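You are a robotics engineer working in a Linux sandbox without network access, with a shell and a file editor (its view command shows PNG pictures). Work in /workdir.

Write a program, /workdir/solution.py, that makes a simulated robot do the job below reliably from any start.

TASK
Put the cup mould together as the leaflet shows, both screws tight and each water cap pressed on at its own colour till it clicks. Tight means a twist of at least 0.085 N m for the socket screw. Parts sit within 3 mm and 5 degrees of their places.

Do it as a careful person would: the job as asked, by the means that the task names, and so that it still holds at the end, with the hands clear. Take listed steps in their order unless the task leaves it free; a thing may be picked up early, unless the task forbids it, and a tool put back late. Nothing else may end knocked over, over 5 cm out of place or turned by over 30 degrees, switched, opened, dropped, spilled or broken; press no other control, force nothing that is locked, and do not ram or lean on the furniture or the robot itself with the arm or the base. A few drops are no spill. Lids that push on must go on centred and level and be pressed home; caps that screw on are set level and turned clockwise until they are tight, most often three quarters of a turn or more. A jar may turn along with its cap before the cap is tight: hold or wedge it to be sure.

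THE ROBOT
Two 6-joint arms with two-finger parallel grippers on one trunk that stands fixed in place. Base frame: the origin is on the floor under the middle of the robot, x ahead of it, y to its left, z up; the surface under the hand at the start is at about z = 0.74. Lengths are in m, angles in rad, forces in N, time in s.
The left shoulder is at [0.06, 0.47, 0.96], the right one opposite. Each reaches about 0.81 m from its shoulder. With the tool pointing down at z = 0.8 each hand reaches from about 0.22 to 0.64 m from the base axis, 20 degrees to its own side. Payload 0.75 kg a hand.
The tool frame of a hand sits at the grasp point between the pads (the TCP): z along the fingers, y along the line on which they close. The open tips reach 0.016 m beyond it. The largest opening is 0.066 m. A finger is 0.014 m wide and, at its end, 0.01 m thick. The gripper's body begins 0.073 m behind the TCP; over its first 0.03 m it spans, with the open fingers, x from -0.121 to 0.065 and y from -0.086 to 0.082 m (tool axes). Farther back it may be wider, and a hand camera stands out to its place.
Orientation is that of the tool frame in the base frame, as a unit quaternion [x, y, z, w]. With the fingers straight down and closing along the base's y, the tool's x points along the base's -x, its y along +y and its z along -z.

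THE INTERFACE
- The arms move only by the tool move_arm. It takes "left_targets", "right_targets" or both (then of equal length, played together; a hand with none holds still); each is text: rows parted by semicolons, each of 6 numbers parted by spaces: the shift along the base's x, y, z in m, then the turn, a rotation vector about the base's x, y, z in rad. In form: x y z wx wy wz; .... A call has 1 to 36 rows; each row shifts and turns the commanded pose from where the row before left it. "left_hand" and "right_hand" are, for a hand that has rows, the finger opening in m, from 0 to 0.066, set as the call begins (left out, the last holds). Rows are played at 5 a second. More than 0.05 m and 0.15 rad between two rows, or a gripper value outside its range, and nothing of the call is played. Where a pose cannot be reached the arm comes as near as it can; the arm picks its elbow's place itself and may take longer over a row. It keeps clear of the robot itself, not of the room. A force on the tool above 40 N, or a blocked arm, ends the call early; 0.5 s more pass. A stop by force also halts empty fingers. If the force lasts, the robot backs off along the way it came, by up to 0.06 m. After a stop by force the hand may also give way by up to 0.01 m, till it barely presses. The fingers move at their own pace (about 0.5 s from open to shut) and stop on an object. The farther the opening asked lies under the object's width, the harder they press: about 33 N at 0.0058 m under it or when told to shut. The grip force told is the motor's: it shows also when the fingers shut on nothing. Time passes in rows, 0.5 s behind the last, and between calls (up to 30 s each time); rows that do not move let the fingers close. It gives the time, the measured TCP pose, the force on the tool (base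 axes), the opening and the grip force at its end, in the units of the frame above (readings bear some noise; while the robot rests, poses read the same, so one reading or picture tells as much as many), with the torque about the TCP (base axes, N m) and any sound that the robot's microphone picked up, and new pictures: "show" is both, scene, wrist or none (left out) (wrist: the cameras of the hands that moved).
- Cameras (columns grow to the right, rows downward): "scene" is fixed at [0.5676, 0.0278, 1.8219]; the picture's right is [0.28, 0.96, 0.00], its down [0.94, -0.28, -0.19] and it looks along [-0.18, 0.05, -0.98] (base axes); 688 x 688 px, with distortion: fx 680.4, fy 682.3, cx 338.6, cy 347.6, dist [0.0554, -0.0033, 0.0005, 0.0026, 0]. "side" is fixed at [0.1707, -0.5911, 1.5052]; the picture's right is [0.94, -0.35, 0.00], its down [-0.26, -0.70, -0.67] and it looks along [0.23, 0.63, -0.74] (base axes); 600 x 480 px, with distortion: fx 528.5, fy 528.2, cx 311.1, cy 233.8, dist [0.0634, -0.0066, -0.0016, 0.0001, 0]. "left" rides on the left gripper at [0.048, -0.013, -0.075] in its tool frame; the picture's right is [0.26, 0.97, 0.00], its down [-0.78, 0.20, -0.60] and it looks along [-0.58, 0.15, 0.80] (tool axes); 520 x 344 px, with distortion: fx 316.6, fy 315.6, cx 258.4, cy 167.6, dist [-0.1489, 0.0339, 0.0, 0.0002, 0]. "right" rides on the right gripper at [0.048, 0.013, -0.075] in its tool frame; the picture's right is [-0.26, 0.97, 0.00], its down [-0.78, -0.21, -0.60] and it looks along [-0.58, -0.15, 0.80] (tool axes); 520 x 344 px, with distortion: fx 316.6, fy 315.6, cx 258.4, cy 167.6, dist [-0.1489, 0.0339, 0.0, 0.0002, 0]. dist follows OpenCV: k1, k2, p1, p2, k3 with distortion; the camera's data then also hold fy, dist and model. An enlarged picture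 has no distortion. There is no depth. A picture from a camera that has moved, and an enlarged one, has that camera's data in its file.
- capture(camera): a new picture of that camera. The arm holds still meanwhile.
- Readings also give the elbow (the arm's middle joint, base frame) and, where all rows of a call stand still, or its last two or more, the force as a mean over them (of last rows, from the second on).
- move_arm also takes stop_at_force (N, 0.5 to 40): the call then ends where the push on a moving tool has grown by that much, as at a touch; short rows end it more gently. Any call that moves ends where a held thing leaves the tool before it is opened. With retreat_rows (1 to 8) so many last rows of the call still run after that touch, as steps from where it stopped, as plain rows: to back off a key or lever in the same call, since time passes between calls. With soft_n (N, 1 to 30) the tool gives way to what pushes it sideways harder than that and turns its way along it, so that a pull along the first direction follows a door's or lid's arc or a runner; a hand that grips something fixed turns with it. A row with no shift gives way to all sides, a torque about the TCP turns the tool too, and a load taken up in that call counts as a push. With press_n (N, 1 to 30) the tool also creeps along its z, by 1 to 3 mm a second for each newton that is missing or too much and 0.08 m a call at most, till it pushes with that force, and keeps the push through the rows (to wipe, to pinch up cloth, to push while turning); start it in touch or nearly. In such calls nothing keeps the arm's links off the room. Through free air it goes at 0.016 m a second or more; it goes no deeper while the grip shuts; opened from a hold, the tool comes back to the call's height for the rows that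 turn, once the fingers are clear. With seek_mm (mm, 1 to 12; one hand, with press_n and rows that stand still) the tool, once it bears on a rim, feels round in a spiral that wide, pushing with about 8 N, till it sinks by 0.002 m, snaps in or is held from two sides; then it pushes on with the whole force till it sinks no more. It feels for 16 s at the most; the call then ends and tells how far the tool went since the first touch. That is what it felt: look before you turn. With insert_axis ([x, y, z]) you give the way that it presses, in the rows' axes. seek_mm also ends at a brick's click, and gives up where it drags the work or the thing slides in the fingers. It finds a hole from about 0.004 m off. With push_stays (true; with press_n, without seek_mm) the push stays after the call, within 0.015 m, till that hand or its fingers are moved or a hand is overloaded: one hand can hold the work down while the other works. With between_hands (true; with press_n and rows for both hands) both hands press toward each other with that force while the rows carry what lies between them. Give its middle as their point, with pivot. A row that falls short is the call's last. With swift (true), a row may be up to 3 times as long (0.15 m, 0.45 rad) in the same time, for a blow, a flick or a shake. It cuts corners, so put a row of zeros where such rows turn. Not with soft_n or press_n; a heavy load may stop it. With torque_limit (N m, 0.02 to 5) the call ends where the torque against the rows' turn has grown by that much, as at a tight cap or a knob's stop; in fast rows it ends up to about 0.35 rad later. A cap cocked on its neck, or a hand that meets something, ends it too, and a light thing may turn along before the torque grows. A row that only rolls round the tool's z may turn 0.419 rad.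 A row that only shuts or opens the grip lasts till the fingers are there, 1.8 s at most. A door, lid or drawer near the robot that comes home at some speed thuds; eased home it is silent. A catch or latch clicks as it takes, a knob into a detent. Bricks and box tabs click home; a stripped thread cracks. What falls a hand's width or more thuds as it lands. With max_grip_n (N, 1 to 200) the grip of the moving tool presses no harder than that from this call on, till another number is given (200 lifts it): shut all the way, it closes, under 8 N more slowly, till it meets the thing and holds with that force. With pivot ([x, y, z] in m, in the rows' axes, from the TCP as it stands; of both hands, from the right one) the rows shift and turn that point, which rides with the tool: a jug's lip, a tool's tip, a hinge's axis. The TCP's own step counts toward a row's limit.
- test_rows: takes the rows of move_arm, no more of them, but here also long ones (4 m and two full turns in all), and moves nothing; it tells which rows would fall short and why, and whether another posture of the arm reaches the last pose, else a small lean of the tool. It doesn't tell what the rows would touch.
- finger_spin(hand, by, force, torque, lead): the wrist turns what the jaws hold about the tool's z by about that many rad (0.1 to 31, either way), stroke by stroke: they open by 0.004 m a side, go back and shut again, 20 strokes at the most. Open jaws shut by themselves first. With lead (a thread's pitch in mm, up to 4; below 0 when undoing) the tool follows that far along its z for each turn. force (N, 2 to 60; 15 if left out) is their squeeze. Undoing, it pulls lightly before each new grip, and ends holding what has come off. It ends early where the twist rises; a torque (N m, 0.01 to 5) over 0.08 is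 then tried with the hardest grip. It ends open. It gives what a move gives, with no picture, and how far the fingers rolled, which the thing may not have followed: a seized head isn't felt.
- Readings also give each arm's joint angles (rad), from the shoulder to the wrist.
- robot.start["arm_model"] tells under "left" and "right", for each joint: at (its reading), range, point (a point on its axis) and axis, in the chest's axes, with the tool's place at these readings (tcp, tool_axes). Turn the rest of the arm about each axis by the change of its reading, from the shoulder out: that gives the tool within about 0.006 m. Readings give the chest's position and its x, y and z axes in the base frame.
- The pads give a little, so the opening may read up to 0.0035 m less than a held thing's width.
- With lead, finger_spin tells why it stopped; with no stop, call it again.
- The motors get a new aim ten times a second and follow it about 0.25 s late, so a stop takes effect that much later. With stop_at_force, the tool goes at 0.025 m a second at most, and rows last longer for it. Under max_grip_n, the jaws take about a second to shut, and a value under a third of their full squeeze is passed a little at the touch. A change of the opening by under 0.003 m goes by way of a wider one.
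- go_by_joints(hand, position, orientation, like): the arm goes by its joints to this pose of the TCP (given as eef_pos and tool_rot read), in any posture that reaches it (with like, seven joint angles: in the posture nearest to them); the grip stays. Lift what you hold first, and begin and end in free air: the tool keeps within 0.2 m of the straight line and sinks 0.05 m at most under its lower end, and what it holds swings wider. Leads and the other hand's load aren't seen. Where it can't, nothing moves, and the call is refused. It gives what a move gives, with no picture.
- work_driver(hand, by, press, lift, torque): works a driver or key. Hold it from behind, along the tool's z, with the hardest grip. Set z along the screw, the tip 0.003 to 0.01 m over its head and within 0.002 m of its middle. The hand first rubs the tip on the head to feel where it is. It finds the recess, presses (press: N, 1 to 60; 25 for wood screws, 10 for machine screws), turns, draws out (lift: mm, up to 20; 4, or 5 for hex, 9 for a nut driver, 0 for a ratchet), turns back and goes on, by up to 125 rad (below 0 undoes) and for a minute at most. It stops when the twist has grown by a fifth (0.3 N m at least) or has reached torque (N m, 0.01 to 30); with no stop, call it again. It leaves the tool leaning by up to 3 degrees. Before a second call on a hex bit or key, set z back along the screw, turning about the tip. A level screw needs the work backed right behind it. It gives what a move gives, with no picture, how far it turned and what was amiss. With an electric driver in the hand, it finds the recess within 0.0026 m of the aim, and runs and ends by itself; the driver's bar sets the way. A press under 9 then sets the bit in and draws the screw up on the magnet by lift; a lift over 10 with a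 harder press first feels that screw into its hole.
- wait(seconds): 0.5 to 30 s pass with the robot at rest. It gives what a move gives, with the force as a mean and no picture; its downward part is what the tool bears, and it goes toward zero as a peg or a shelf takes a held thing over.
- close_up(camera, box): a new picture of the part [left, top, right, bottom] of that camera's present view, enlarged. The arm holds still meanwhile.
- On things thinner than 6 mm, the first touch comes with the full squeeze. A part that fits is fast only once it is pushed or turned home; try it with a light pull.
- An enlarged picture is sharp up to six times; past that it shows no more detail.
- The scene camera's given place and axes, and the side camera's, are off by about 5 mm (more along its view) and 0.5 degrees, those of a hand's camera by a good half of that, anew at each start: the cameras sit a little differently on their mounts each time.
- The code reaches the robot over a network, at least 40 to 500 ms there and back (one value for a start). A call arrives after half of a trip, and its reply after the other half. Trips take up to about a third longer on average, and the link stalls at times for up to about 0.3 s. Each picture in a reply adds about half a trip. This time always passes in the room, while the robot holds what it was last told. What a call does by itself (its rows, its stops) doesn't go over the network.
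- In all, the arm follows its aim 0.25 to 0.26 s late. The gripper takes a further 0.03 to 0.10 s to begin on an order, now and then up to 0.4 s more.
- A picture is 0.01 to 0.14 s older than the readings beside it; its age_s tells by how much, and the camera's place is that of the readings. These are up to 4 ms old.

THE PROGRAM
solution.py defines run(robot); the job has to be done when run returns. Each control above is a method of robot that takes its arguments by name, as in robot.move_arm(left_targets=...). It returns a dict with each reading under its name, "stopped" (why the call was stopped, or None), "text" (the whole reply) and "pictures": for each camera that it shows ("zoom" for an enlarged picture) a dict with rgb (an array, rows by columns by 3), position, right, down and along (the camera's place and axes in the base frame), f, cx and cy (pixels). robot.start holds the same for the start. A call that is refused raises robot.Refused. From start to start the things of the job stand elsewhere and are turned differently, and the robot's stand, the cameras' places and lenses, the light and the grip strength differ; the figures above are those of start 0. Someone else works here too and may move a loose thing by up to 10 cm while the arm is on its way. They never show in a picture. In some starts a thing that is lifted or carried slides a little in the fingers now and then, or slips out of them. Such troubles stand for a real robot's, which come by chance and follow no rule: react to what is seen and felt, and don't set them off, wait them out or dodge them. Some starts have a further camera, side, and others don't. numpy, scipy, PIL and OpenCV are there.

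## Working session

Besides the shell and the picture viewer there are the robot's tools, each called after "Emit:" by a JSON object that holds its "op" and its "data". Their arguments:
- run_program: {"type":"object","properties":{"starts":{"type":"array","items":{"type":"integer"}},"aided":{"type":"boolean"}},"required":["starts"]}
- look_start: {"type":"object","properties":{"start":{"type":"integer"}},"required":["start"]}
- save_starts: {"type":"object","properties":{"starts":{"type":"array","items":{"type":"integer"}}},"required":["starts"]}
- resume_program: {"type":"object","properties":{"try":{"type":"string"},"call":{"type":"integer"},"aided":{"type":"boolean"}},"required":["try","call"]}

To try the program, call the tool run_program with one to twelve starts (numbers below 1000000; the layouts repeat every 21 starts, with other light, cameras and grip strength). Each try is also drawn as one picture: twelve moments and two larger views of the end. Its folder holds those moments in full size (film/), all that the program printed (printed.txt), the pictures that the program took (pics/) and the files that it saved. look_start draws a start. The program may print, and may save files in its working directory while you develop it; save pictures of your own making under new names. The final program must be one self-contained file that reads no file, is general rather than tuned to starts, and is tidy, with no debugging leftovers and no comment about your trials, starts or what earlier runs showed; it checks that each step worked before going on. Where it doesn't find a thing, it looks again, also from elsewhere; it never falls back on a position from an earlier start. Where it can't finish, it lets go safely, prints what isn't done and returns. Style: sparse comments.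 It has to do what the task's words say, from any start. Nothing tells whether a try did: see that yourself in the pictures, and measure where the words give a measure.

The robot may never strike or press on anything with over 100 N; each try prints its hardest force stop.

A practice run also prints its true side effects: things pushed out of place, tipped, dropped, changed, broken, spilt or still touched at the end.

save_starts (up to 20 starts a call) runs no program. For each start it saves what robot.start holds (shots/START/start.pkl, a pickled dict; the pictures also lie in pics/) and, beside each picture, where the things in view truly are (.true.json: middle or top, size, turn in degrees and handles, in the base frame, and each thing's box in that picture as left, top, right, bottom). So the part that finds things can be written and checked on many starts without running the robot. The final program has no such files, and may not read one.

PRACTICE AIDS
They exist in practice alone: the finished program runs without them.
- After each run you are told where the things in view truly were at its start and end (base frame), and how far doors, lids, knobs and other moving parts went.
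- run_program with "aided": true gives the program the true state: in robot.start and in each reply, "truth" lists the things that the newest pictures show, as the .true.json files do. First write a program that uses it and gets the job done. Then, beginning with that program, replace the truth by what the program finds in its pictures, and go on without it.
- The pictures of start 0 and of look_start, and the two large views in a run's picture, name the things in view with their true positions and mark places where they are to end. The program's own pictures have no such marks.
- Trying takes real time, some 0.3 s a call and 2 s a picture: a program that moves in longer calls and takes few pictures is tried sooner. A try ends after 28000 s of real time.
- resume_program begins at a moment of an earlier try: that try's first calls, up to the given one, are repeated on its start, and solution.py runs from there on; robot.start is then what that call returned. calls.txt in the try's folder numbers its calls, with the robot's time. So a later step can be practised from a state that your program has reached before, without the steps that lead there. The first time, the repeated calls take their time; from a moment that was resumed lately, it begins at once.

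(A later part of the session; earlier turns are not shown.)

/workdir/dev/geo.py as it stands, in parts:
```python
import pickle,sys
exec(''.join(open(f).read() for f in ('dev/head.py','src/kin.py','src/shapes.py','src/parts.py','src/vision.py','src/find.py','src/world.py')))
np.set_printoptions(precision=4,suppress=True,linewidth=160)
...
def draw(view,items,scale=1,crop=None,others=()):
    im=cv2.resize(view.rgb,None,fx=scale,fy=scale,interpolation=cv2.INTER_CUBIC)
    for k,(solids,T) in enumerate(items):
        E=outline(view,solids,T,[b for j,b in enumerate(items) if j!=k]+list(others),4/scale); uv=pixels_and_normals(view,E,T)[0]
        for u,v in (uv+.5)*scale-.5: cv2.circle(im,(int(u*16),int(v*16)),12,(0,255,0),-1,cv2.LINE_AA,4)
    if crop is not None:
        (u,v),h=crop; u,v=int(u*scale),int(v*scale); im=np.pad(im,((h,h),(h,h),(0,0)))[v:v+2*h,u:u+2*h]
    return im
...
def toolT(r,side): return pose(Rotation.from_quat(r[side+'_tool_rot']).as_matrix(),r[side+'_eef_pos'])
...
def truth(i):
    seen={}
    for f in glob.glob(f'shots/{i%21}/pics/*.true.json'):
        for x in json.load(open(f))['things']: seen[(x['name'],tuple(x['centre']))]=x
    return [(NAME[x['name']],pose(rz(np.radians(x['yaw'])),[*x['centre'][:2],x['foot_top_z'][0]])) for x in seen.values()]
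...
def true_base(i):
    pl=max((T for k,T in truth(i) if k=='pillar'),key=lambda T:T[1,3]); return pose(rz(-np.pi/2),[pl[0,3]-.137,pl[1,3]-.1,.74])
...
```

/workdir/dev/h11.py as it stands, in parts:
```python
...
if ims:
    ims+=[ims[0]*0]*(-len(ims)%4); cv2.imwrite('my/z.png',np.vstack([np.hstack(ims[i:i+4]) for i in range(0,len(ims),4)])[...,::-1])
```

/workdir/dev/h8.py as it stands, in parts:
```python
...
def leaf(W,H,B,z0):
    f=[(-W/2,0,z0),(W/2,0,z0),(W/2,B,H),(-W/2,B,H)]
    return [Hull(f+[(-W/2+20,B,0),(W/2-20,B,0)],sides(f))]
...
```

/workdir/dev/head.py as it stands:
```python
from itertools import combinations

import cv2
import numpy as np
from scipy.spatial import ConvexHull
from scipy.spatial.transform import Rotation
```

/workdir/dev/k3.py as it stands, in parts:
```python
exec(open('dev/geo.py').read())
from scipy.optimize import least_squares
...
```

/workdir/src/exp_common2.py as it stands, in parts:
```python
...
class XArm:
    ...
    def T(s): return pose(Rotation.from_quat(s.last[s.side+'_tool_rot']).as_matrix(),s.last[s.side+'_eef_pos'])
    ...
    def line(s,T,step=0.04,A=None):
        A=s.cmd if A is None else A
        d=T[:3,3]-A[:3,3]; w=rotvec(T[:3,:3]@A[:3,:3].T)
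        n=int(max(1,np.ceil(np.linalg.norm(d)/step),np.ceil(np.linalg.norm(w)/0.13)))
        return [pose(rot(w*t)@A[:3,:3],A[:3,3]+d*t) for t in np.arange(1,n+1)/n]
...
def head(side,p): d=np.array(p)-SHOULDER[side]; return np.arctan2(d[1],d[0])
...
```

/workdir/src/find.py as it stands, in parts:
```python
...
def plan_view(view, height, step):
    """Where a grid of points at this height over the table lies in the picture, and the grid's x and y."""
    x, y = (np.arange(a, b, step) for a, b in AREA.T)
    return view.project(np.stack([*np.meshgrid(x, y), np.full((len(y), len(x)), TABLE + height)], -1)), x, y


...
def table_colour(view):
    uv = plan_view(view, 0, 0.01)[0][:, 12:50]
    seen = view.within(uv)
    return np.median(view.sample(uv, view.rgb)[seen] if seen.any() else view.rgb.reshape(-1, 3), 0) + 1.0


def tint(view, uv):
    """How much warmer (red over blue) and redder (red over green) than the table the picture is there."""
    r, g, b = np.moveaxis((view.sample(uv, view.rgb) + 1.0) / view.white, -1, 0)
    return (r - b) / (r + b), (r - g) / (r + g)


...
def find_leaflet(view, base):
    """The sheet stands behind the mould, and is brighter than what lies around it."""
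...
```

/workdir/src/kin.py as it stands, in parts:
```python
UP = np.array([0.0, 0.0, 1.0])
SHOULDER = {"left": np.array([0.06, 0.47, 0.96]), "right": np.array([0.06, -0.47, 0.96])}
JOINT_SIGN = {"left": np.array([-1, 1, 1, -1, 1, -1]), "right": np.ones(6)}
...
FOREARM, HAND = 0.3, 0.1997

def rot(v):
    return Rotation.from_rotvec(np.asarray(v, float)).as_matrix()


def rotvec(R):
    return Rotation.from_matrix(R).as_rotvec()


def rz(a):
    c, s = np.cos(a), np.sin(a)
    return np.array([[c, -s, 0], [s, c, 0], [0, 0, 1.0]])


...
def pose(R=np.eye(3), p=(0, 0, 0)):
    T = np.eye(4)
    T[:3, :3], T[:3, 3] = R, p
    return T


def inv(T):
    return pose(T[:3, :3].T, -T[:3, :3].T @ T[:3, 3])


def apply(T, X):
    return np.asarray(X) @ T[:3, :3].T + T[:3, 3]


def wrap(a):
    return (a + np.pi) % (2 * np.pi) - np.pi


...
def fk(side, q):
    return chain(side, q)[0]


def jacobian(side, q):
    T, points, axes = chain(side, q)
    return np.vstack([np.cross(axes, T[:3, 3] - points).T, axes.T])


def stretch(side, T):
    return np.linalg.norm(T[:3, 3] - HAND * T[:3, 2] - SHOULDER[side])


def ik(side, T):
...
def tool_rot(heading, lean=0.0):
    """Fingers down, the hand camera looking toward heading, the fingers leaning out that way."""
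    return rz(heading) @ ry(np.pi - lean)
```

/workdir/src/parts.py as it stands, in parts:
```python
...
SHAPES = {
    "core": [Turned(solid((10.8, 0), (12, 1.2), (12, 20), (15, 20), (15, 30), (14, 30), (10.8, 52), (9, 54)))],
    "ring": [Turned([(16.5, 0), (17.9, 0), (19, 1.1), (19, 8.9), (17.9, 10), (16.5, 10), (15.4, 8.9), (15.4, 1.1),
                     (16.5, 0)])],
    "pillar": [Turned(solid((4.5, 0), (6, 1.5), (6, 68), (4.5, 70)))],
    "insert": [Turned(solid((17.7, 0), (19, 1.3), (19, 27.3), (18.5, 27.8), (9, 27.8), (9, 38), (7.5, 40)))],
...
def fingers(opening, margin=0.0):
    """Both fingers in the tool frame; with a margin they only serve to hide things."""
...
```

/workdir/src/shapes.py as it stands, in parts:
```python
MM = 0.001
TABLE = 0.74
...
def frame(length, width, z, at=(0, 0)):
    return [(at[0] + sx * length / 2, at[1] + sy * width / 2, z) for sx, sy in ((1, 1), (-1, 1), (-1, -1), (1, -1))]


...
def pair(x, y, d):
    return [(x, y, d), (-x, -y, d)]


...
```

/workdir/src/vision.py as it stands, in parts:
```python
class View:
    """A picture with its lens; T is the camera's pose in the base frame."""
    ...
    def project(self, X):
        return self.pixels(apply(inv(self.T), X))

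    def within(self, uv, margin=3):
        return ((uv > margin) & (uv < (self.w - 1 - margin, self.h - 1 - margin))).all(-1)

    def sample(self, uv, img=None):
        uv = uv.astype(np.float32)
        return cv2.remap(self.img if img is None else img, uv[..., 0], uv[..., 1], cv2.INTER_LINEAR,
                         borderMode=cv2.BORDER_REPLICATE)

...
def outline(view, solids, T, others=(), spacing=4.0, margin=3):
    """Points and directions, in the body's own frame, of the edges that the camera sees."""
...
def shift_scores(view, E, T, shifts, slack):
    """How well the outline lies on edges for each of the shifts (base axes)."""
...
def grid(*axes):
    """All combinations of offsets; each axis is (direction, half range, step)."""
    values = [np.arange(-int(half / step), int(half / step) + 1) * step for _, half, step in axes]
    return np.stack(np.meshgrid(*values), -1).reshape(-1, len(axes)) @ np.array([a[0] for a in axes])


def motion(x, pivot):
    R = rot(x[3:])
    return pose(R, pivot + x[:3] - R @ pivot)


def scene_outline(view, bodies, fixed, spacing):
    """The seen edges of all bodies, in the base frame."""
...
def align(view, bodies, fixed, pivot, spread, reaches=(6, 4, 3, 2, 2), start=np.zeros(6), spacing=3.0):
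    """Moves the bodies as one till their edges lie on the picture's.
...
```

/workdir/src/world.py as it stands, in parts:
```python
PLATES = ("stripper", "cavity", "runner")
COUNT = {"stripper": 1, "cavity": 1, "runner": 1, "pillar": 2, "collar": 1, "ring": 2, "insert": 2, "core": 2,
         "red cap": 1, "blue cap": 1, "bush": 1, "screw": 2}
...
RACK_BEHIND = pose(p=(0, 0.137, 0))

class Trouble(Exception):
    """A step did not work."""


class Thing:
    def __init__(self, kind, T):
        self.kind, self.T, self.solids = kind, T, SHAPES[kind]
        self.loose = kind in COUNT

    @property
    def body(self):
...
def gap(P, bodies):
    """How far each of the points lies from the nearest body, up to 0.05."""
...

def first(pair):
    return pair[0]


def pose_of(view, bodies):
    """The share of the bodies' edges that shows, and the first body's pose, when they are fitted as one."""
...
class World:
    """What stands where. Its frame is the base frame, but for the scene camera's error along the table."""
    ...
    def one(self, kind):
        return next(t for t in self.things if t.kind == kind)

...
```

```bash
cd /workdir && cat > dev/k4.py <<'EOF'
exec(open('dev/geo.py').read())
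G=pickle.load(open('runs/009_start0/g.pkl','rb')); ims=[]
for r,p in G:
    v=View(p); T=toolT(r,'left'); d=T[:3,:3].T@v.T[:3,2]; ax=0 if abs(d[1])>abs(d[0]) else 1
    print(d, r['left_gripper_width'])
    a,z=np.meshgrid(np.arange(-150,150,.5),np.arange(-220,40,.5)); P=np.zeros(a.shape+(3,)); P[...,ax]=a*1e-3; P[...,2]=z*1e-3
    im=v.sample(v.project(apply(T,P)),v.rgb); im=(255*(im/255.)**.7).astype(np.uint8)
    for k in range(-140,150,20): cv2.line(im,(2*(k+150),0),(2*(k+150),519),(255,255,0) if k else (255,0,0),1) if k%40==0 else None; cv2.putText(im,str(k),(2*(k+150)-10,512),0,.35,(255,255,255))
    for k in range(-200,40,40): cv2.line(im,(0,2*(k+220)),(599,2*(k+220)),(255,255,0) if k else (255,0,0),1); cv2.putText(im,str(k),(2,2*(k+220)-2),0,.35,(255,255,255))
    cv2.putText(im,'xy'[ax],(560,20),0,.8,(255,255,255)); ims.append(im)
cv2.imwrite('my/z.png',np.vstack([np.hstack(ims[i:i+2]) for i in(0,2)])[...,::-1])
EOF
python3 dev/k4.py
```

```text
[0.9729 0.0217 0.2303] 0.0663
[ 0.0716 -0.9646  0.2538] 0.0663
[-0.9652 -0.0275  0.2599] 0.0196
[-0.029   0.9703  0.2403] 0.0196
```

View /workdir/my/z.png

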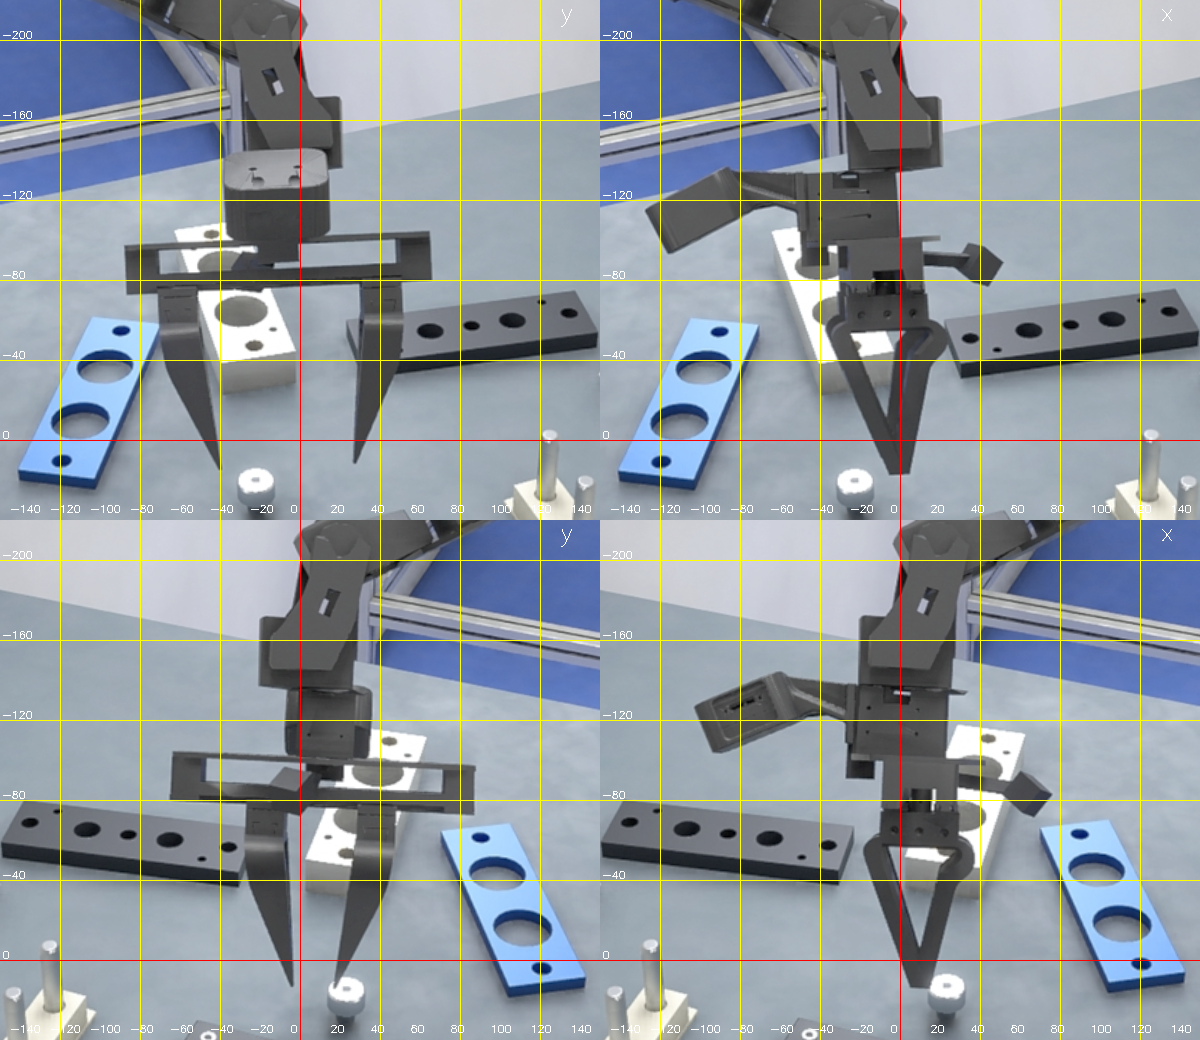

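```bash
cd /workdir && cat > src/arm.py <<'EOF'


OPEN = 0.066
TRAVEL = TABLE + 0.185
FULL_STRETCH = 0.599
LOWEST = np.array([-3.0, -1.6, 0.06, -3.0, 0.22, -3.0])
HIGHEST = np.array([3.0, 1.21, 3.0, 3.0, 2.15, 3.0])
BAND = np.array([3, 15, 7, 2.5, 3, 2.5]) * 1e-3
JERK = np.array([0.7, 2.0, 1.3, 0.8, 1.0, 0.8]) * 1e-3
TICK = 1.534e-3
LOCAL = np.array([0.0005] * 3 + [0.0012] * 3)
ERRORS = np.r_[0.02, 0.012, 0.012, 0.06, 0.04, 0.04, [0.007] * 3, [0.002] * 3, LOCAL]


class Trouble(Exception):
    """A step did not work."""


def lever(r):
    """Carries a small motion, shift and turn, over to a point r away."""
    return np.block([[np.eye(3), np.cross(np.eye(3), r).T], [np.zeros((3, 3)), np.eye(3)]])


def small_motion(D, point):
    return np.r_[apply(D, point) - point, rotvec(D[:3, :3])]


def raised(T, height):
    return pose(p=height * UP) @ T


def backed(T, distance):
    return T @ pose(p=-distance * UP)


def straight(A, B, step):
    x = small_motion(B @ inv(A), A[:3, 3])
    n = 1 + int(max(np.linalg.norm(x[:3]) / step, np.linalg.norm(x[3:]) / 0.11))
    return [motion(x * k / n, A[:3, 3]) @ A for k in range(1, n + 1)]


class Arm:
    """One arm. It learns its joints' friction from the readings, and where the hand truly is from pictures."""

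    def __init__(self, robot, side):
        self.robot, self.side, self.reading = robot, side, robot.start
        self.aim = fk(side, self.q)
        self.band = BAND.copy()
        self.friction_cov = np.array([np.diag([b, b / 3]) ** 2 for b in BAND])
        self.errors, self.cov = np.zeros(18), np.diag(ERRORS ** 2)
        told = pose(Rotation.from_quat(self.read("tool_rot")).as_matrix(), self.read("eef_pos"))
        self.mount = inv(told) @ View(robot.start["pictures"][side]).T
        self.load = self.grip = None

    def read(self, name):
        return self.reading[f"{self.side}_{name}"]

    @property
    def q(self):
        return np.delete(self.read("joint angles"), 2) * JOINT_SIGN[self.side]

    @property
    def width(self):
        return self.read("gripper_width")

    def tool(self, q=None):
        e = self.errors
        T = motion(e[6:12], SHOULDER[self.side]) @ fk(self.side, (self.q if q is None else q) + e[:6])
        return motion(e[12:], T[:3, 3]) @ T

    def bare(self, T):
        return inv(motion(self.errors[6:12], SHOULDER[self.side])) @ motion(-self.errors[12:], T[:3, 3]) @ T

    def joints(self, T):
        return ik(self.side, self.bare(T)) - self.errors[:6]

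    def reaches(self, T):
        q = self.joints(T)
        return (max(stretch(self.side, self.bare(T)), stretch(self.side, fk(self.side, q))) < FULL_STRETCH
                and (q > LOWEST).all() and (q < HIGHEST).all())

    def slopes(self, q, point):
        """How the hand moves at the point with each of the hidden errors."""
        to_point = lever(point - fk(self.side, q)[:3, 3])
        return np.hstack([to_point @ jacobian(self.side, q), lever(point - SHOULDER[self.side]), to_point])

    def learn(self, q, point, x, C):
        """Takes in that the hand was seen x, with covariance C, away from where it was thought to be."""
        H = self.slopes(q, point)
        gain = self.cov @ H.T @ np.linalg.inv(H @ self.cov @ H.T + C)
        self.errors = self.errors + gain @ x
        self.cov = self.cov - gain @ H @ self.cov

    def forget(self, before, after):
        keep = np.r_[np.ones(12), np.full(6, np.exp(-np.linalg.norm(after - before) / 0.5))]
        self.errors, self.cov = self.errors * keep, self.cov * np.outer(keep, keep)
        J = jacobian(self.side, after) * (after != before) * 0.3 * TICK
        self.cov[12:, 12:] += np.diag((1 - keep[12:] ** 2) * LOCAL ** 2) + J @ J.T

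    def call(self, control, **arguments):
        before = self.q
        self.reading = control(**arguments)
        self.forget(before, self.q)

    def lose_aim(self):
        self.aim = fk(self.side, self.q)
        self.friction_cov[:, 0, 0] = (2 * BAND) ** 2

    def play(self, aims, opening=None, **options):
        rows = []
        for T in aims:
            x = small_motion(T @ inv(self.aim), self.aim[:3, 3])
            n = 1 + int(max(np.linalg.norm(x[:3]) / 0.049, np.linalg.norm(x[3:]) / 0.148))
            rows += [" ".join(f"{v:.7f}" for v in x / n)] * n
            self.aim = T
        if opening is not None:
            options[f"{self.side}_hand"] = float(np.clip(opening, 0, OPEN))
        for i in range(0, len(rows), 36):
            self.call(self.robot.move_arm, **{f"{self.side}_targets": ";".join(rows[i:i + 36])}, **options)
            if self.reading["stopped"]:
                self.lose_aim()
                raise Trouble(f"the {self.side} arm was stopped: {self.reading['stopped']}")

    def follow(self, path, opening=None, free=True, **options):
        """Goes through these joint angles, each joint's aim leading by what its friction takes."""
        start = last = self.q
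        command, way, aims = ik(self.side, self.aim), np.zeros(6), []
        for q in path:
            moves = np.abs(q - last) > 0.3 * TICK
            way = np.where(moves, np.sign(q - last), way)
            last = np.where(moves, q, last)
            command = np.where(moves, q + way * self.band, command)
            aims.append(fk(self.side, command))
        self.play(aims + aims[-1:], opening, **options)
        LOG.append((self.side, free, start, last, way, command, self.q, self.band.copy(), len(path)))  #D
        if free:
            self.learn_friction(command - self.q - way * self.band, way, np.linalg.norm(last - start))

    def learn_friction(self, misses, way, distance):
        command = ik(self.side, self.aim)
        for j, P in enumerate(self.friction_cov):
            P += np.diag([1, 0.3]) * BAND[j] ** 2 * (0.002 + 0.15 * distance)
            if way[j]:
                h = np.array([1, way[j]])
                gain = P @ h / (h @ P @ h + JERK[j] ** 2)
                command[j] -= gain[0] * misses[j]
                self.band[j] = np.clip(self.band[j] + gain[1] * misses[j], 0.3 * BAND[j], 2.5 * BAND[j])
                P -= np.outer(gain, h @ P)
        self.aim = fk(self.side, command)

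    def go(self, poses, opening=None, free=True, **options):
        self.follow([self.joints(T) for T in poses], opening, free, **options)

    def line(self, T, step=0.02, opening=None, free=True, **options):
        self.go(straight(self.tool(), T, step), opening, free, **options)

    def set_fingers(self, opening, **options):
        self.play([self.aim] * 2, opening, **options)

    def settle(self, T, point, slack, tries=4):
        """Brings the hand to T, within slack at the point, by as few joints as will do: each adds its own scatter."""
        for attempt in range(tries + 1):
            error = small_motion(T @ inv(self.tool()), point) / slack
            if np.linalg.norm(error) < 1 or attempt == tries:
                return attempt
            J = self.slopes(self.q, point)[:, :6] / slack[:, None]
            options = []
            for joints in (list(c) for n in range(1, 7) for c in combinations(range(6), n)):
                step = np.zeros(6)
                step[joints] = np.linalg.lstsq(J[:, joints], error, rcond=None)[0]
                options.append((((error - J @ step) ** 2).sum() + ((J * JERK)[:, joints] ** 2).sum(), step))
            self.follow([self.q + min(options, key=first)[1]])

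    def polar(self, T):
        """The wrist's bearing and distance from the shoulder, the tool's height, its heading off that bearing, its lean."""
        wrist = T[:3, 3] - HAND * T[:3, 2] - SHOULDER[self.side]
        bearing, heading = np.arctan2(wrist[1], wrist[0]), np.arctan2(-T[0, 1], T[1, 1])
        lean = np.arctan2(T[:3, 2] @ rz(heading)[:, 0], -T[2, 2])
        return np.array([bearing, np.hypot(*wrist[:2]), T[2, 3], wrap(heading - bearing), lean])

    def from_polar(self, c):
        R = tool_rot(c[0] + c[3], c[4])
        return pose(R, [*(SHOULDER[self.side] + c[1] * rz(c[0])[:, 0] + HAND * R[:, 2])[:2], c[2]])

    def over(self, T):
        """The pose at travelling height above T, drawn in where that is out of reach."""
        c = self.polar(T)
        c[2] = max(c[2], TRAVEL)
        while c[1] > 0.5 and not self.reaches(self.from_polar(c + [0, 0.006, 0, 0, 0])):
            c[1] -= 0.003
        return self.from_polar(c)

    def sweep(self, *stations):
        poses = []
        for a, b in zip(stations, stations[1:]):
            d = np.abs(b - a)
            n = 1 + int(max(np.hypot(0.7 * d[0], np.hypot(d[1], d[2])) / 0.04, (d[0] + d[3] + d[4]) / 0.13))
            poses += [self.from_polar(a + (b - a) * k / n) for k in range(1, n + 1)]
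        return poses

    def view(self):
        view = View(self.robot.capture(camera=self.side)["pictures"][self.side])
        view.q = self.q
        view.T = self.tool() @ self.mount
        return view

    def own_fingers(self, q=None):
        return fingers(self.width, 1.0), self.tool(q)

    def calibrate_mount(self, views):
        """Finds where the camera truly sits on the hand from the open fingers in its pictures."""
        shape, here = fingers(self.width), np.eye(4)
        shifts, found = grid(*[(e, 0.011, 0.001) for e in np.eye(3)]), []
        for view in views:
            view.T = self.mount
        E = outline(views[0], shape, here)
        start = shifts[sum(shift_scores(view, E, here, shifts, 3) for view in views).argmax()]
        for view in views:
            D = align(view, [(shape, here)], [], self.mount[:3, 3], [0.003] * 3 + [0.005] * 3, start=np.r_[start, 0, 0, 0])[0]
            found.append(small_motion(D, self.mount[:3, 3]))
        self.mount = inv(motion(np.median(found, 0), self.mount[:3, 3])) @ self.mount

    def locate(self, view, bodies, hiding=(), doubt=0.0):
        """Finds the hand from where known things show in its picture; doubt is how well they are known."""
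        view.T = self.tool(view.q) @ self.mount
        eye, hiding = view.T[:3, 3], [self.own_fingers(view.q), *hiding]
        E = scene_outline(view, bodies, hiding, 7)
        if len(E) < 40:
            return 0.0
        H = self.slopes(view.q, eye)
        prior = 4 * H @ self.cov @ H.T + np.diag([(doubt + 0.0004) ** 2] * 3 + [0.001 ** 2] * 3)
        shift, turn = (np.sqrt(np.trace(prior[k, k]) / 3) for k in (slice(3), slice(3, 6)))
        reach = min(0.04, 1.5 * (shift + 0.2 * turn))
        start, reaches = np.zeros(6), (8, 6, 4, 3, 2, 2)
        if reach > 0.005:
            right, down, along = view.T[:3, :3].T
            shifts = grid((right, reach, 0.003), (down, reach, 0.003), (along, reach / 2, 0.007))
            fits = []
            for spin in grid((along, min(0.11, 1.5 * turn), 0.035)):
                scores = shift_scores(view, E, motion(np.r_[0, 0, 0, spin], eye), shifts, 6)
                fits.append((scores.max(), np.r_[shifts[scores.argmax()], spin]))
            start, reaches = max(fits, key=first)[1], (14, 12, 10, *reaches)
            prior += np.diag([0.003 ** 2] * 3 + [0.015 ** 2] * 3)
        D, share, C = align(view, bodies, hiding, eye, np.linalg.cholesky(prior), reaches, start)
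        x = small_motion(inv(D), eye)
        log("   locate", len(E), round(share, 2), (small_motion(inv(D), self.tool(view.q)[:3, 3]) * 1e3).round(1), round(reach * 1e3, 1))  #D
        if share > 0.55:
            self.learn(view.q, eye, x, C + np.diag([doubt ** 2 + 1e-9] * 3 + [(2 * doubt) ** 2 + 1e-8] * 3))
            view.T = self.tool(view.q) @ self.mount
        return share
EOF
cat > src/plan.py <<'EOF'


# For each kind: how high over its foot the fingertips end, and how wide it is there (mm).
HOLD = {"core": (22.5, 30), "ring": (2.5, 38), "pillar": (40, 12), "stripper": (2.5, 52), "cavity": (12, 52),
        "insert": (29.8, 18), "runner": (3, 52), "screw": (17, 10), "bush": (15.5, 24), "collar": (2.8, 48),
        "red cap": (6, 22), "blue cap": (6, 22)}
PINCH = np.array([0.0041, 0, 0.0125])
TIP = np.array([(-0.0009, 0, 0.0153), (0.0091, 0, 0.0153)])
LEANS = np.radians([0, 8, 15, 22, 29, 36, 43])
LOOK_BACK = 0.055


def box_points(lo, hi, step):
    axes = [np.linspace(a, b, 2 + int((b - a) / step)) for a, b in zip(lo, hi)]
    P = np.stack(np.meshgrid(*axes), -1).reshape(-1, 3)
    return P[((P == lo) | (P == hi)).any(1)] * MM


HAND_BODY = np.vstack([box_points(lo, hi, 11) for lo, hi in (
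    ((-28, -82, -104), (29, 82, -72)), ((29, -27, -99), (67, 27, -72)), ((-123, -29, -137), (-28, 29, -94)))])


def hand_points(opening):
    """Points on the hand's skin, in the tool frame."""
    sections = np.array([(15.3, -1.5, 9.7, 0, 3), (-38, -19, 20, 4.5, 25), (-50, -28, 29, 6, 25), (-72, -24, 24, 6, 26)])
    P = []
    for z in np.r_[15.3:-20:-4, -20:-73:-8]:
        x0, x1, y0, y1 = (np.interp(-z, -sections[:, 0], c) for c in sections.T[1:])
        P += [(x, s * (opening / MM / 2 + y), z) for x in np.linspace(x0, x1, 5) for y in (y0, y1) for s in (1, -1)]
    return np.vstack([np.array(P) * MM, HAND_BODY])


def tool_on(kind, lean):
    """The tool's pose in the frame of the part that it holds."""
    R = tool_rot(0, lean)
    return pose(R, [*(-R @ PINCH)[:2], HOLD[kind][0] * MM - (TIP @ R[2]).min()])


def yaw_of(T):
    return np.arctan2(T[1, 0], T[0, 0])


def upright(yaw, foot):
    return pose(rz(yaw), foot)


def rise_to_clear(kind, foot, bodies):
    """How far a part must be lifted to pass over what stands near it."""
    reach = np.linalg.norm(SHAPES[kind][0].hi[:2]) + 0.03
    P = np.vstack([apply(T, s.skin) for solids, T in bodies for s in solids if solids is not SHAPES["leaflet"]])
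    tops = P[np.hypot(*(P - foot)[:, :2].T) < reach, 2]
    return max(tops.max(initial=0) + 0.01 - foot[2], 0.025)


Stance = namedtuple("Stance", "cost yaw opening")
Plan = namedtuple("Plan", "cost arm lean take put")


def strain(arm, T):
    q = arm.joints(T)
    return (max(0, stretch(arm.side, T) - 0.56) / 0.025) ** 2 + (max(0, 0.55 - q[4]) / 0.2) ** 2


def crowding(P, bodies):
    """A cost for how near the points come to the bodies and the table; infinite where they touch."""
    gaps = np.array([P[..., 2].min() - TABLE] + [gap(P, [body]).min() for body in bodies])
    return np.inf if gaps.min() < 0.0008 else (np.maximum(0.01 / (gaps + 0.0015) - 0.6, 0) ** 2).sum() / 2


def stance(arm, kind, T, lean, bodies, skews=(0,)):
    """The best way for the hand to come at a part that is, or is to be, at T. A plate may be taken askew."""
    foot = T[:3, 3]
    bodies = [(solids, U) for solids, U in bodies if solids is SHAPES["leaflet"] or np.linalg.norm(U[:3, 3] - foot) < 0.36]
    rise = rise_to_clear(kind, foot, bodies) if bodies else 0.025
    if kind in PLATES:
        yaws = [(yaw_of(T) + turn + skew, abs(skew)) for turn in (0, np.pi) for skew in skews]
    else:
        bearing = np.arctan2(*(foot - SHOULDER[arm.side])[1::-1])
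        yaws = [(bearing + turn, 0) for turn in np.radians(np.arange(-105, 106, 15))]
    options = []
    for yaw, skew in yaws:
        tool = upright(yaw, foot) @ tool_on(kind, lean)
        poses = [tool, raised(tool, rise), backed(tool, LOOK_BACK)]
        if all(map(arm.reaches, poses)) and arm.reaches(arm.over(tool)):
            cost = max(strain(arm, U) for U in poses) + arm.polar(tool)[3] ** 2 / 2 + 30 * skew
            if not skew or gap(apply(upright(yaw, foot), SHAPES[kind][0].skin), bodies).min() > 0.004:
                options.append((cost, yaw, skew, poses))
    best = Stance(np.inf, 0, OPEN)
    for cost, yaw, skew, (tool, high, back) in sorted(options, key=first):
        if cost > best.cost - 0.5:
            break
        near = [tool, raised(tool, 0.012), raised(tool, rise / 2), high, backed(tool, 0.012), backed(tool, 0.03), back]
        near += [U for end in (high, back) for U in straight(end, arm.over(end), 0.04)[:-1]]
        for spare in (0.014, 0.008) if not skew else (OPEN,):
            opening = min(HOLD[kind][1] * MM + spare, OPEN)
            P = hand_points(opening)
            total = cost + crowding(np.array([apply(U, P) for U in near]), bodies) + (spare < 0.01)
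            if total < best.cost:
                best = Stance(total, yaw, opening)
    return best


def plans(world, arm, thing, goal, start=None):
    """Ways for one arm to carry the thing to the goal, the best first."""
    bodies, found = world.bodies(thing), []
    start = thing.T if start is None else start
    for lean in LEANS:
        put = stance(arm, thing.kind, goal, lean, bodies)
        if put.cost < np.inf:
            take = stance(arm, thing.kind, start, lean, bodies, np.radians([0, 8, -8, 16, -16]))
            found.append(Plan(take.cost + 1.5 * put.cost + 5 * lean ** 2, arm, lean, take, put))
    return sorted((p for p in found if p.cost < np.inf), key=first)
EOF
python3 - <<'EOF'
s=open('/workdir/src/world.py').read()
s=s.replace('''class Trouble(Exception):
    """A step did not work."""


''','').replace('''def first(pair):
    return pair[0]


''','')
s=s.replace("        self.loose = kind in COUNT\n","        self.loose = kind in COUNT\n        self.placed = False\n")
open('/workdir/src/world.py','w').write(s)
s=open('/workdir/src/kin.py').read()
s=s.replace('def rot(v):','def first(pair):\n    return pair[0]\n\n\ndef rot(v):')
open('/workdir/src/kin.py','w').write(s)
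s=open('/workdir/dev/head.py').read()
s=s.replace('from itertools','from collections import namedtuple\nfrom itertools')
open('/workdir/dev/head.py','w').write(s)
s=open('/workdir/dev/geo.py').read()
s=s.replace("'src/world.py')","'src/world.py','dev/log.py','src/arm.py','src/plan.py')")
open('/workdir/dev/geo.py','w').write(s)
EOF
cat > dev/log.py <<'EOF'


import pickle, time
np.set_printoptions(precision=4, suppress=True, linewidth=200)
LOG = []
def log(*a):
    print(*a, flush=True)
EOF
cat > dev/p1.py <<'EOF'
exec(open('dev/geo.py').read())
import time
class R: pass
def mkworld(i):
    w=World(None); B=true_base(i); w.things=[Thing('base',B),Thing('rack',B@RACK_BEHIND),Thing('key',B@pose(p=(.24,.135,0))),Thing('leaflet',B@pose(p=(0,.225,0)))]
    w.things+=[Thing(k,T) for k,T in truth(i)]; return w
STEPS=[("core",(30,0),12),("ring",(30,0),32),("pillar",(72,0),12),("stripper",None,32),("cavity",None,42),("insert",(30,0),42),("runner",None,70),("screw",(57,17),70),("bush",None,70.5),("collar",None,84),("blue cap",(-112,-36),12)]
for i in map(int,sys.argv[1:]):
    r=R(); r.start=pickle.load(open(f'shots/{i}/start.pkl','rb')); arms=[Arm(r,s) for s in('left','right')]; w=mkworld(i); B=w.one('base').T; t0=time.time(); out=[]
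    for kind,xy,z in STEPS:
        for s in ((1,-1) if COUNT[kind]==2 else (1,)):
            G=B@pose(p=np.r_[np.array(xy or (0,0))*s,z]*MM)
            c=[(p,t) for t in w.things if t.kind==kind and not t.placed for a in arms for p in plans(w,a,t,G)[:1]]
            t=[t for t in w.things if t.kind==kind and not t.placed]
            if not t: continue
            t=t[0]
            if c: p,t=min(c,key=lambda c:c[0].cost); out.append(f'{kind}:{p.arm.side[0]}{np.degrees(p.lean):.0f}/{p.take.cost:.0f}/{p.put.cost:.0f}')
            else: out.append(f'{kind}:RELAY')
            t.T=G; t.placed=True
    print(i,B[:2,3].round(2),' '.join(out),round(time.time()-t0),flush=True)
EOF
time python3 dev/p1.py 0 5 10
```

```text
0 [0.46 0.03] core:r15/0/2 core:RELAY ring:r15/2/2 ring:r29/3/2 pillar:l29/0/0 pillar:l29/0/0 stripper:l15/3/2 cavity:l15/1/0 insert:l15/0/4 insert:r29/0/4 runner:l15/1/1 screw:RELAY screw:RELAY bush:l15/0/3 collar:l15/2/1 blue cap:l0/0/0 52
5 [0.51 0.18] core:l0/0/2 core:l0/0/2 ring:l0/2/2 ring:l22/2/2 pillar:l15/0/0 pillar:l22/0/0 stripper:l0/3/2 cavity:l0/1/1 insert:l43/1/5 insert:RELAY runner:RELAY screw:l36/1/2 screw:RELAY bush:l15/0/3 collar:l0/2/1 blue cap:l0/0/0 44
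10 [ 0.46 -0.12] core:r0/0/2 core:RELAY ring:r0/2/2 ring:r22/2/2 pillar:r29/0/0 pillar:r36/1/1 stripper:RELAY cavity:RELAY insert:r0/0/3 insert:r0/0/3 runner:RELAY screw:r0/0/1 screw:r22/2/2 bush:r0/0/3 collar:r0/1/1 blue cap:l15/1/0 56
real	2m33.427s
user	2m33.358s
sys	0m0.132s
```

```bash
cd /workdir && cat > dev/p2.py <<'EOF'
exec(open('dev/p1.py').read().split('for i in map')[0])
for i in range(20):
    w=mkworld(i); B=w.one('base').T; out=[]
    for t in w.things:
        if not t.loose or t.kind=='pillar': continue
        d=[np.hypot(*(t.T[:2,3]-SHOULDER[s][:2])) for s in('left','right')]
        g,k=min((gap(apply(t.T,t.solids[0].skin),[u.body]).min(),u.kind) for u in w.things if u is not t)
        if min(d)>.69 or g<.012: out.append(f'{t.kind}({t.T[0,3]:.2f},{t.T[1,3]:.2f}) d={min(d):.3f} gap={g*1e3:.1f}{k};')
    print(i,B[:2,3].round(2),*out)
EOF
python3 dev/p2.py
```

```text
0 [0.46 0.03] core(0.64,-0.02) d=0.737 gap=18.2rack; screw(0.58,0.05) d=0.668 gap=0.0rack;
1 [ 0.46 -0.02] core(0.53,-0.01) d=0.657 gap=2.2base; collar(0.55,0.09) d=0.620 gap=4.1base; screw(0.66,-0.08) d=0.717 gap=17.0leaflet; blue cap(0.38,0.12) d=0.480 gap=8.2base;
2 [ 0.41 -0.07] core(0.49,-0.08) d=0.578 gap=6.1base; ring(0.61,-0.11) d=0.660 gap=1.4leaflet;
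3 [ 0.46 -0.02]
4 [ 0.46 -0.02] core(0.64,0.06) d=0.714 gap=18.1rack; insert(0.38,0.05) d=0.530 gap=3.2base; bush(0.41,-0.07) d=0.529 gap=-0.1base;
5 [0.51 0.18] core(0.44,0.07) d=0.550 gap=1.1base; ring(0.48,-0.03) d=0.610 gap=7.0bush; bush(0.46,0.01) d=0.613 gap=6.9ring; screw(0.61,0.01) d=0.719 gap=37.0key;
6 [0.46 0.08] screw(0.64,0.06) d=0.709 gap=25.1rack;
7 [ 0.41 -0.02] insert(0.49,-0.02) d=0.623 gap=0.1base; core(0.55,-0.16) d=0.575 gap=5.3rack; screw(0.56,-0.10) d=0.622 gap=0.0rack; blue cap(0.34,0.13) d=0.441 gap=7.2base;
8 [0.51 0.03] runner(0.59,0.25) d=0.576 gap=5.9base; ring(0.59,0.05) d=0.679 gap=4.2base; screw(0.58,-0.00) d=0.700 gap=10.1base;
9 [0.46 0.03] cavity(0.49,0.26) d=0.480 gap=5.2base; ring(0.54,-0.07) d=0.629 gap=7.3base; ring(0.38,-0.06) d=0.518 gap=5.1base; screw(0.66,-0.08) d=0.714 gap=20.7leaflet;
10 [ 0.46 -0.12] ring(0.66,-0.23) d=0.642 gap=6.2leaflet; blue cap(0.48,0.03) d=0.609 gap=4.4base;
11 [0.46 0.08] cavity(0.60,0.27) d=0.577 gap=-4.5leaflet; bush(0.39,0.22) d=0.415 gap=2.9base;
12 [ 0.46 -0.02] insert(0.47,-0.18) d=0.502 gap=7.2base; core(0.66,-0.12) d=0.693 gap=11.8leaflet; screw(0.66,-0.06) d=0.728 gap=15.1leaflet; screw(0.57,-0.12) d=0.618 gap=7.1rack;
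13 [0.51 0.13] ring(0.59,0.12) d=0.636 gap=5.1base; screw(0.68,0.15) d=0.693 gap=10.0rack; screw(0.63,-0.03) d=0.722 gap=30.1rack;
14 [ 0.46 -0.02] cavity(0.47,0.21) d=0.487 gap=3.3base; insert(0.67,-0.20) d=0.670 gap=-5.0leaflet; core(0.68,-0.07) d=0.735 gap=-3.7leaflet;
15 [ 0.46 -0.02] bush(0.63,-0.15) d=0.654 gap=10.5rack; screw(0.58,-0.10) d=0.637 gap=2.0rack; blue cap(0.41,0.13) d=0.491 gap=0.4base;
16 [0.46 0.03] cavity(0.48,0.20) d=0.504 gap=6.5base; bush(0.41,0.07) d=0.535 gap=-0.1base; screw(0.62,0.02) d=0.716 gap=2.0rack;
17 [0.46 0.03] core(0.63,-0.05) d=0.710 gap=3.1rack; bush(0.53,-0.04) d=0.642 gap=4.1base;
18 [0.51 0.13] core(0.43,0.09) d=0.535 gap=8.1base; screw(0.62,0.09) d=0.675 gap=9.2rack;
19 [0.46 0.03] screw(0.66,-0.05) d=0.731 gap=19.8leaflet;
```

```bash
cd /workdir && cat > dev/p3.py <<'EOF'
exec(open('dev/geo.py').read())
L={};ims=[]
for i in range(20):
    d=pickle.load(open(f'shots/{i}/start.pkl','rb')); v=View(d['pictures']['scene']); B=true_base(i)
    bodies=[(SHAPES['base'],B),(SHAPES['rack'],B@RACK_BEHIND)]+[(SHAPES[k],T) for k,T in truth(i)]
    E=scene_outline(v,bodies,[],4); G=grid((X,.03,.002),(Y,.03,.002)); sc=shift_scores(v,E,np.eye(4),G,2)
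    D,sh,_=align(v,bodies,[],B[:3,3],[.01]*5+[.02],(4,3,2,2),np.r_[G[sc.argmax()],0,0,0]); v.T=inv(D)@v.T; v.white=table_colour(v)
    lf=find_leaflet(v,B)
    uv,x,y=plan_view(v,.02,.002); warm,red=tint(v,uv); m=((red>.25)&(red>.72*warm)&v.within(uv)).astype(np.float32)
    P=np.stack(np.meshgrid(x,y),-1); m[np.linalg.norm(P-apply(B,[.112,-.036,0])[:2],axis=2)<.024]=0; m=cv2.GaussianBlur(m,(0,0),3); j,k=np.unravel_index(m.argmax(),m.shape)
    L[i]=(lf,pose(p=(x[k],y[j],.74))); print(i,round(sh,2),(inv(B)@lf)[:2,3],np.degrees(yaw_of(inv(B)@lf)).round(),L[i][1][:2,3],m.max().round(2))
    if i in (14,2,17,16,7,12): ims.append(draw(v,bodies+[(SHAPES['leaflet'],lf)],2,(v.project(apply(B,[.05,.14,0])),220)))
pickle.dump(L,open('my/leaf.pkl','wb'))
cv2.imwrite('my/z.png',np.vstack([np.hstack(ims[i:i+3]) for i in(0,3)])[...,::-1])
EOF
python3 dev/p3.py
```

```text
0 0.8 [-0.004  0.238] 0.0 [0.356 0.14 ] 0.85
1 0.77 [0.052 0.266] -2.0 [ 0.278 -0.034] 0.88
2 0.78 [-0.052  0.262] 0.0 [ 0.276 -0.086] 0.86
3 0.86 [0.124 0.254] 4.0 [0.39 0.03] 0.92
4 0.74 [0.024 0.25 ] 6.0 [ 0.748 -0.232] 0.42
5 0.74 [0.076 0.218] 2.0 [0.352 0.124] 0.85
6 0.84 [-0.02  0.25] 8.0 [0.54  0.178] 0.79
7 0.76 [0.028 0.234] -2.0 [0.398 0.126] 0.91
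8 0.81 [0.028 0.246] -6.0 [0.356 0.026] 0.82
9 0.88 [0.096 0.266] 4.0 [0.324 0.072] 0.87
10 0.81 [0.008 0.242] 2.0 [ 0.384 -0.154] 0.88
11 0.8 [-0.044  0.274] 0.0 [0.46  0.234] 0.36
12 0.81 [0.06  0.246] -2.0 [ 0.264 -0.07 ] 0.91
13 0.78 [0.044 0.246] -8.0 [0.308 0.218] 0.54
14 0.71 [0.044 0.27 ] 2.0 [0.34 0.15] 0.86
15 0.74 [-0.012  0.214] 2.0 [0.38  0.058] 0.89
16 0.73 [-0.02   0.234] -10.0 [0.27  0.172] 0.82
17 0.75 [0.1   0.234] -6.0 [0.358 0.138] 0.87
18 0.84 [0.056 0.258] -2.0 [0.428 0.142] 0.74
19 0.85 [0.02  0.258] -6.0 [0.376 0.07 ] 0.86
```

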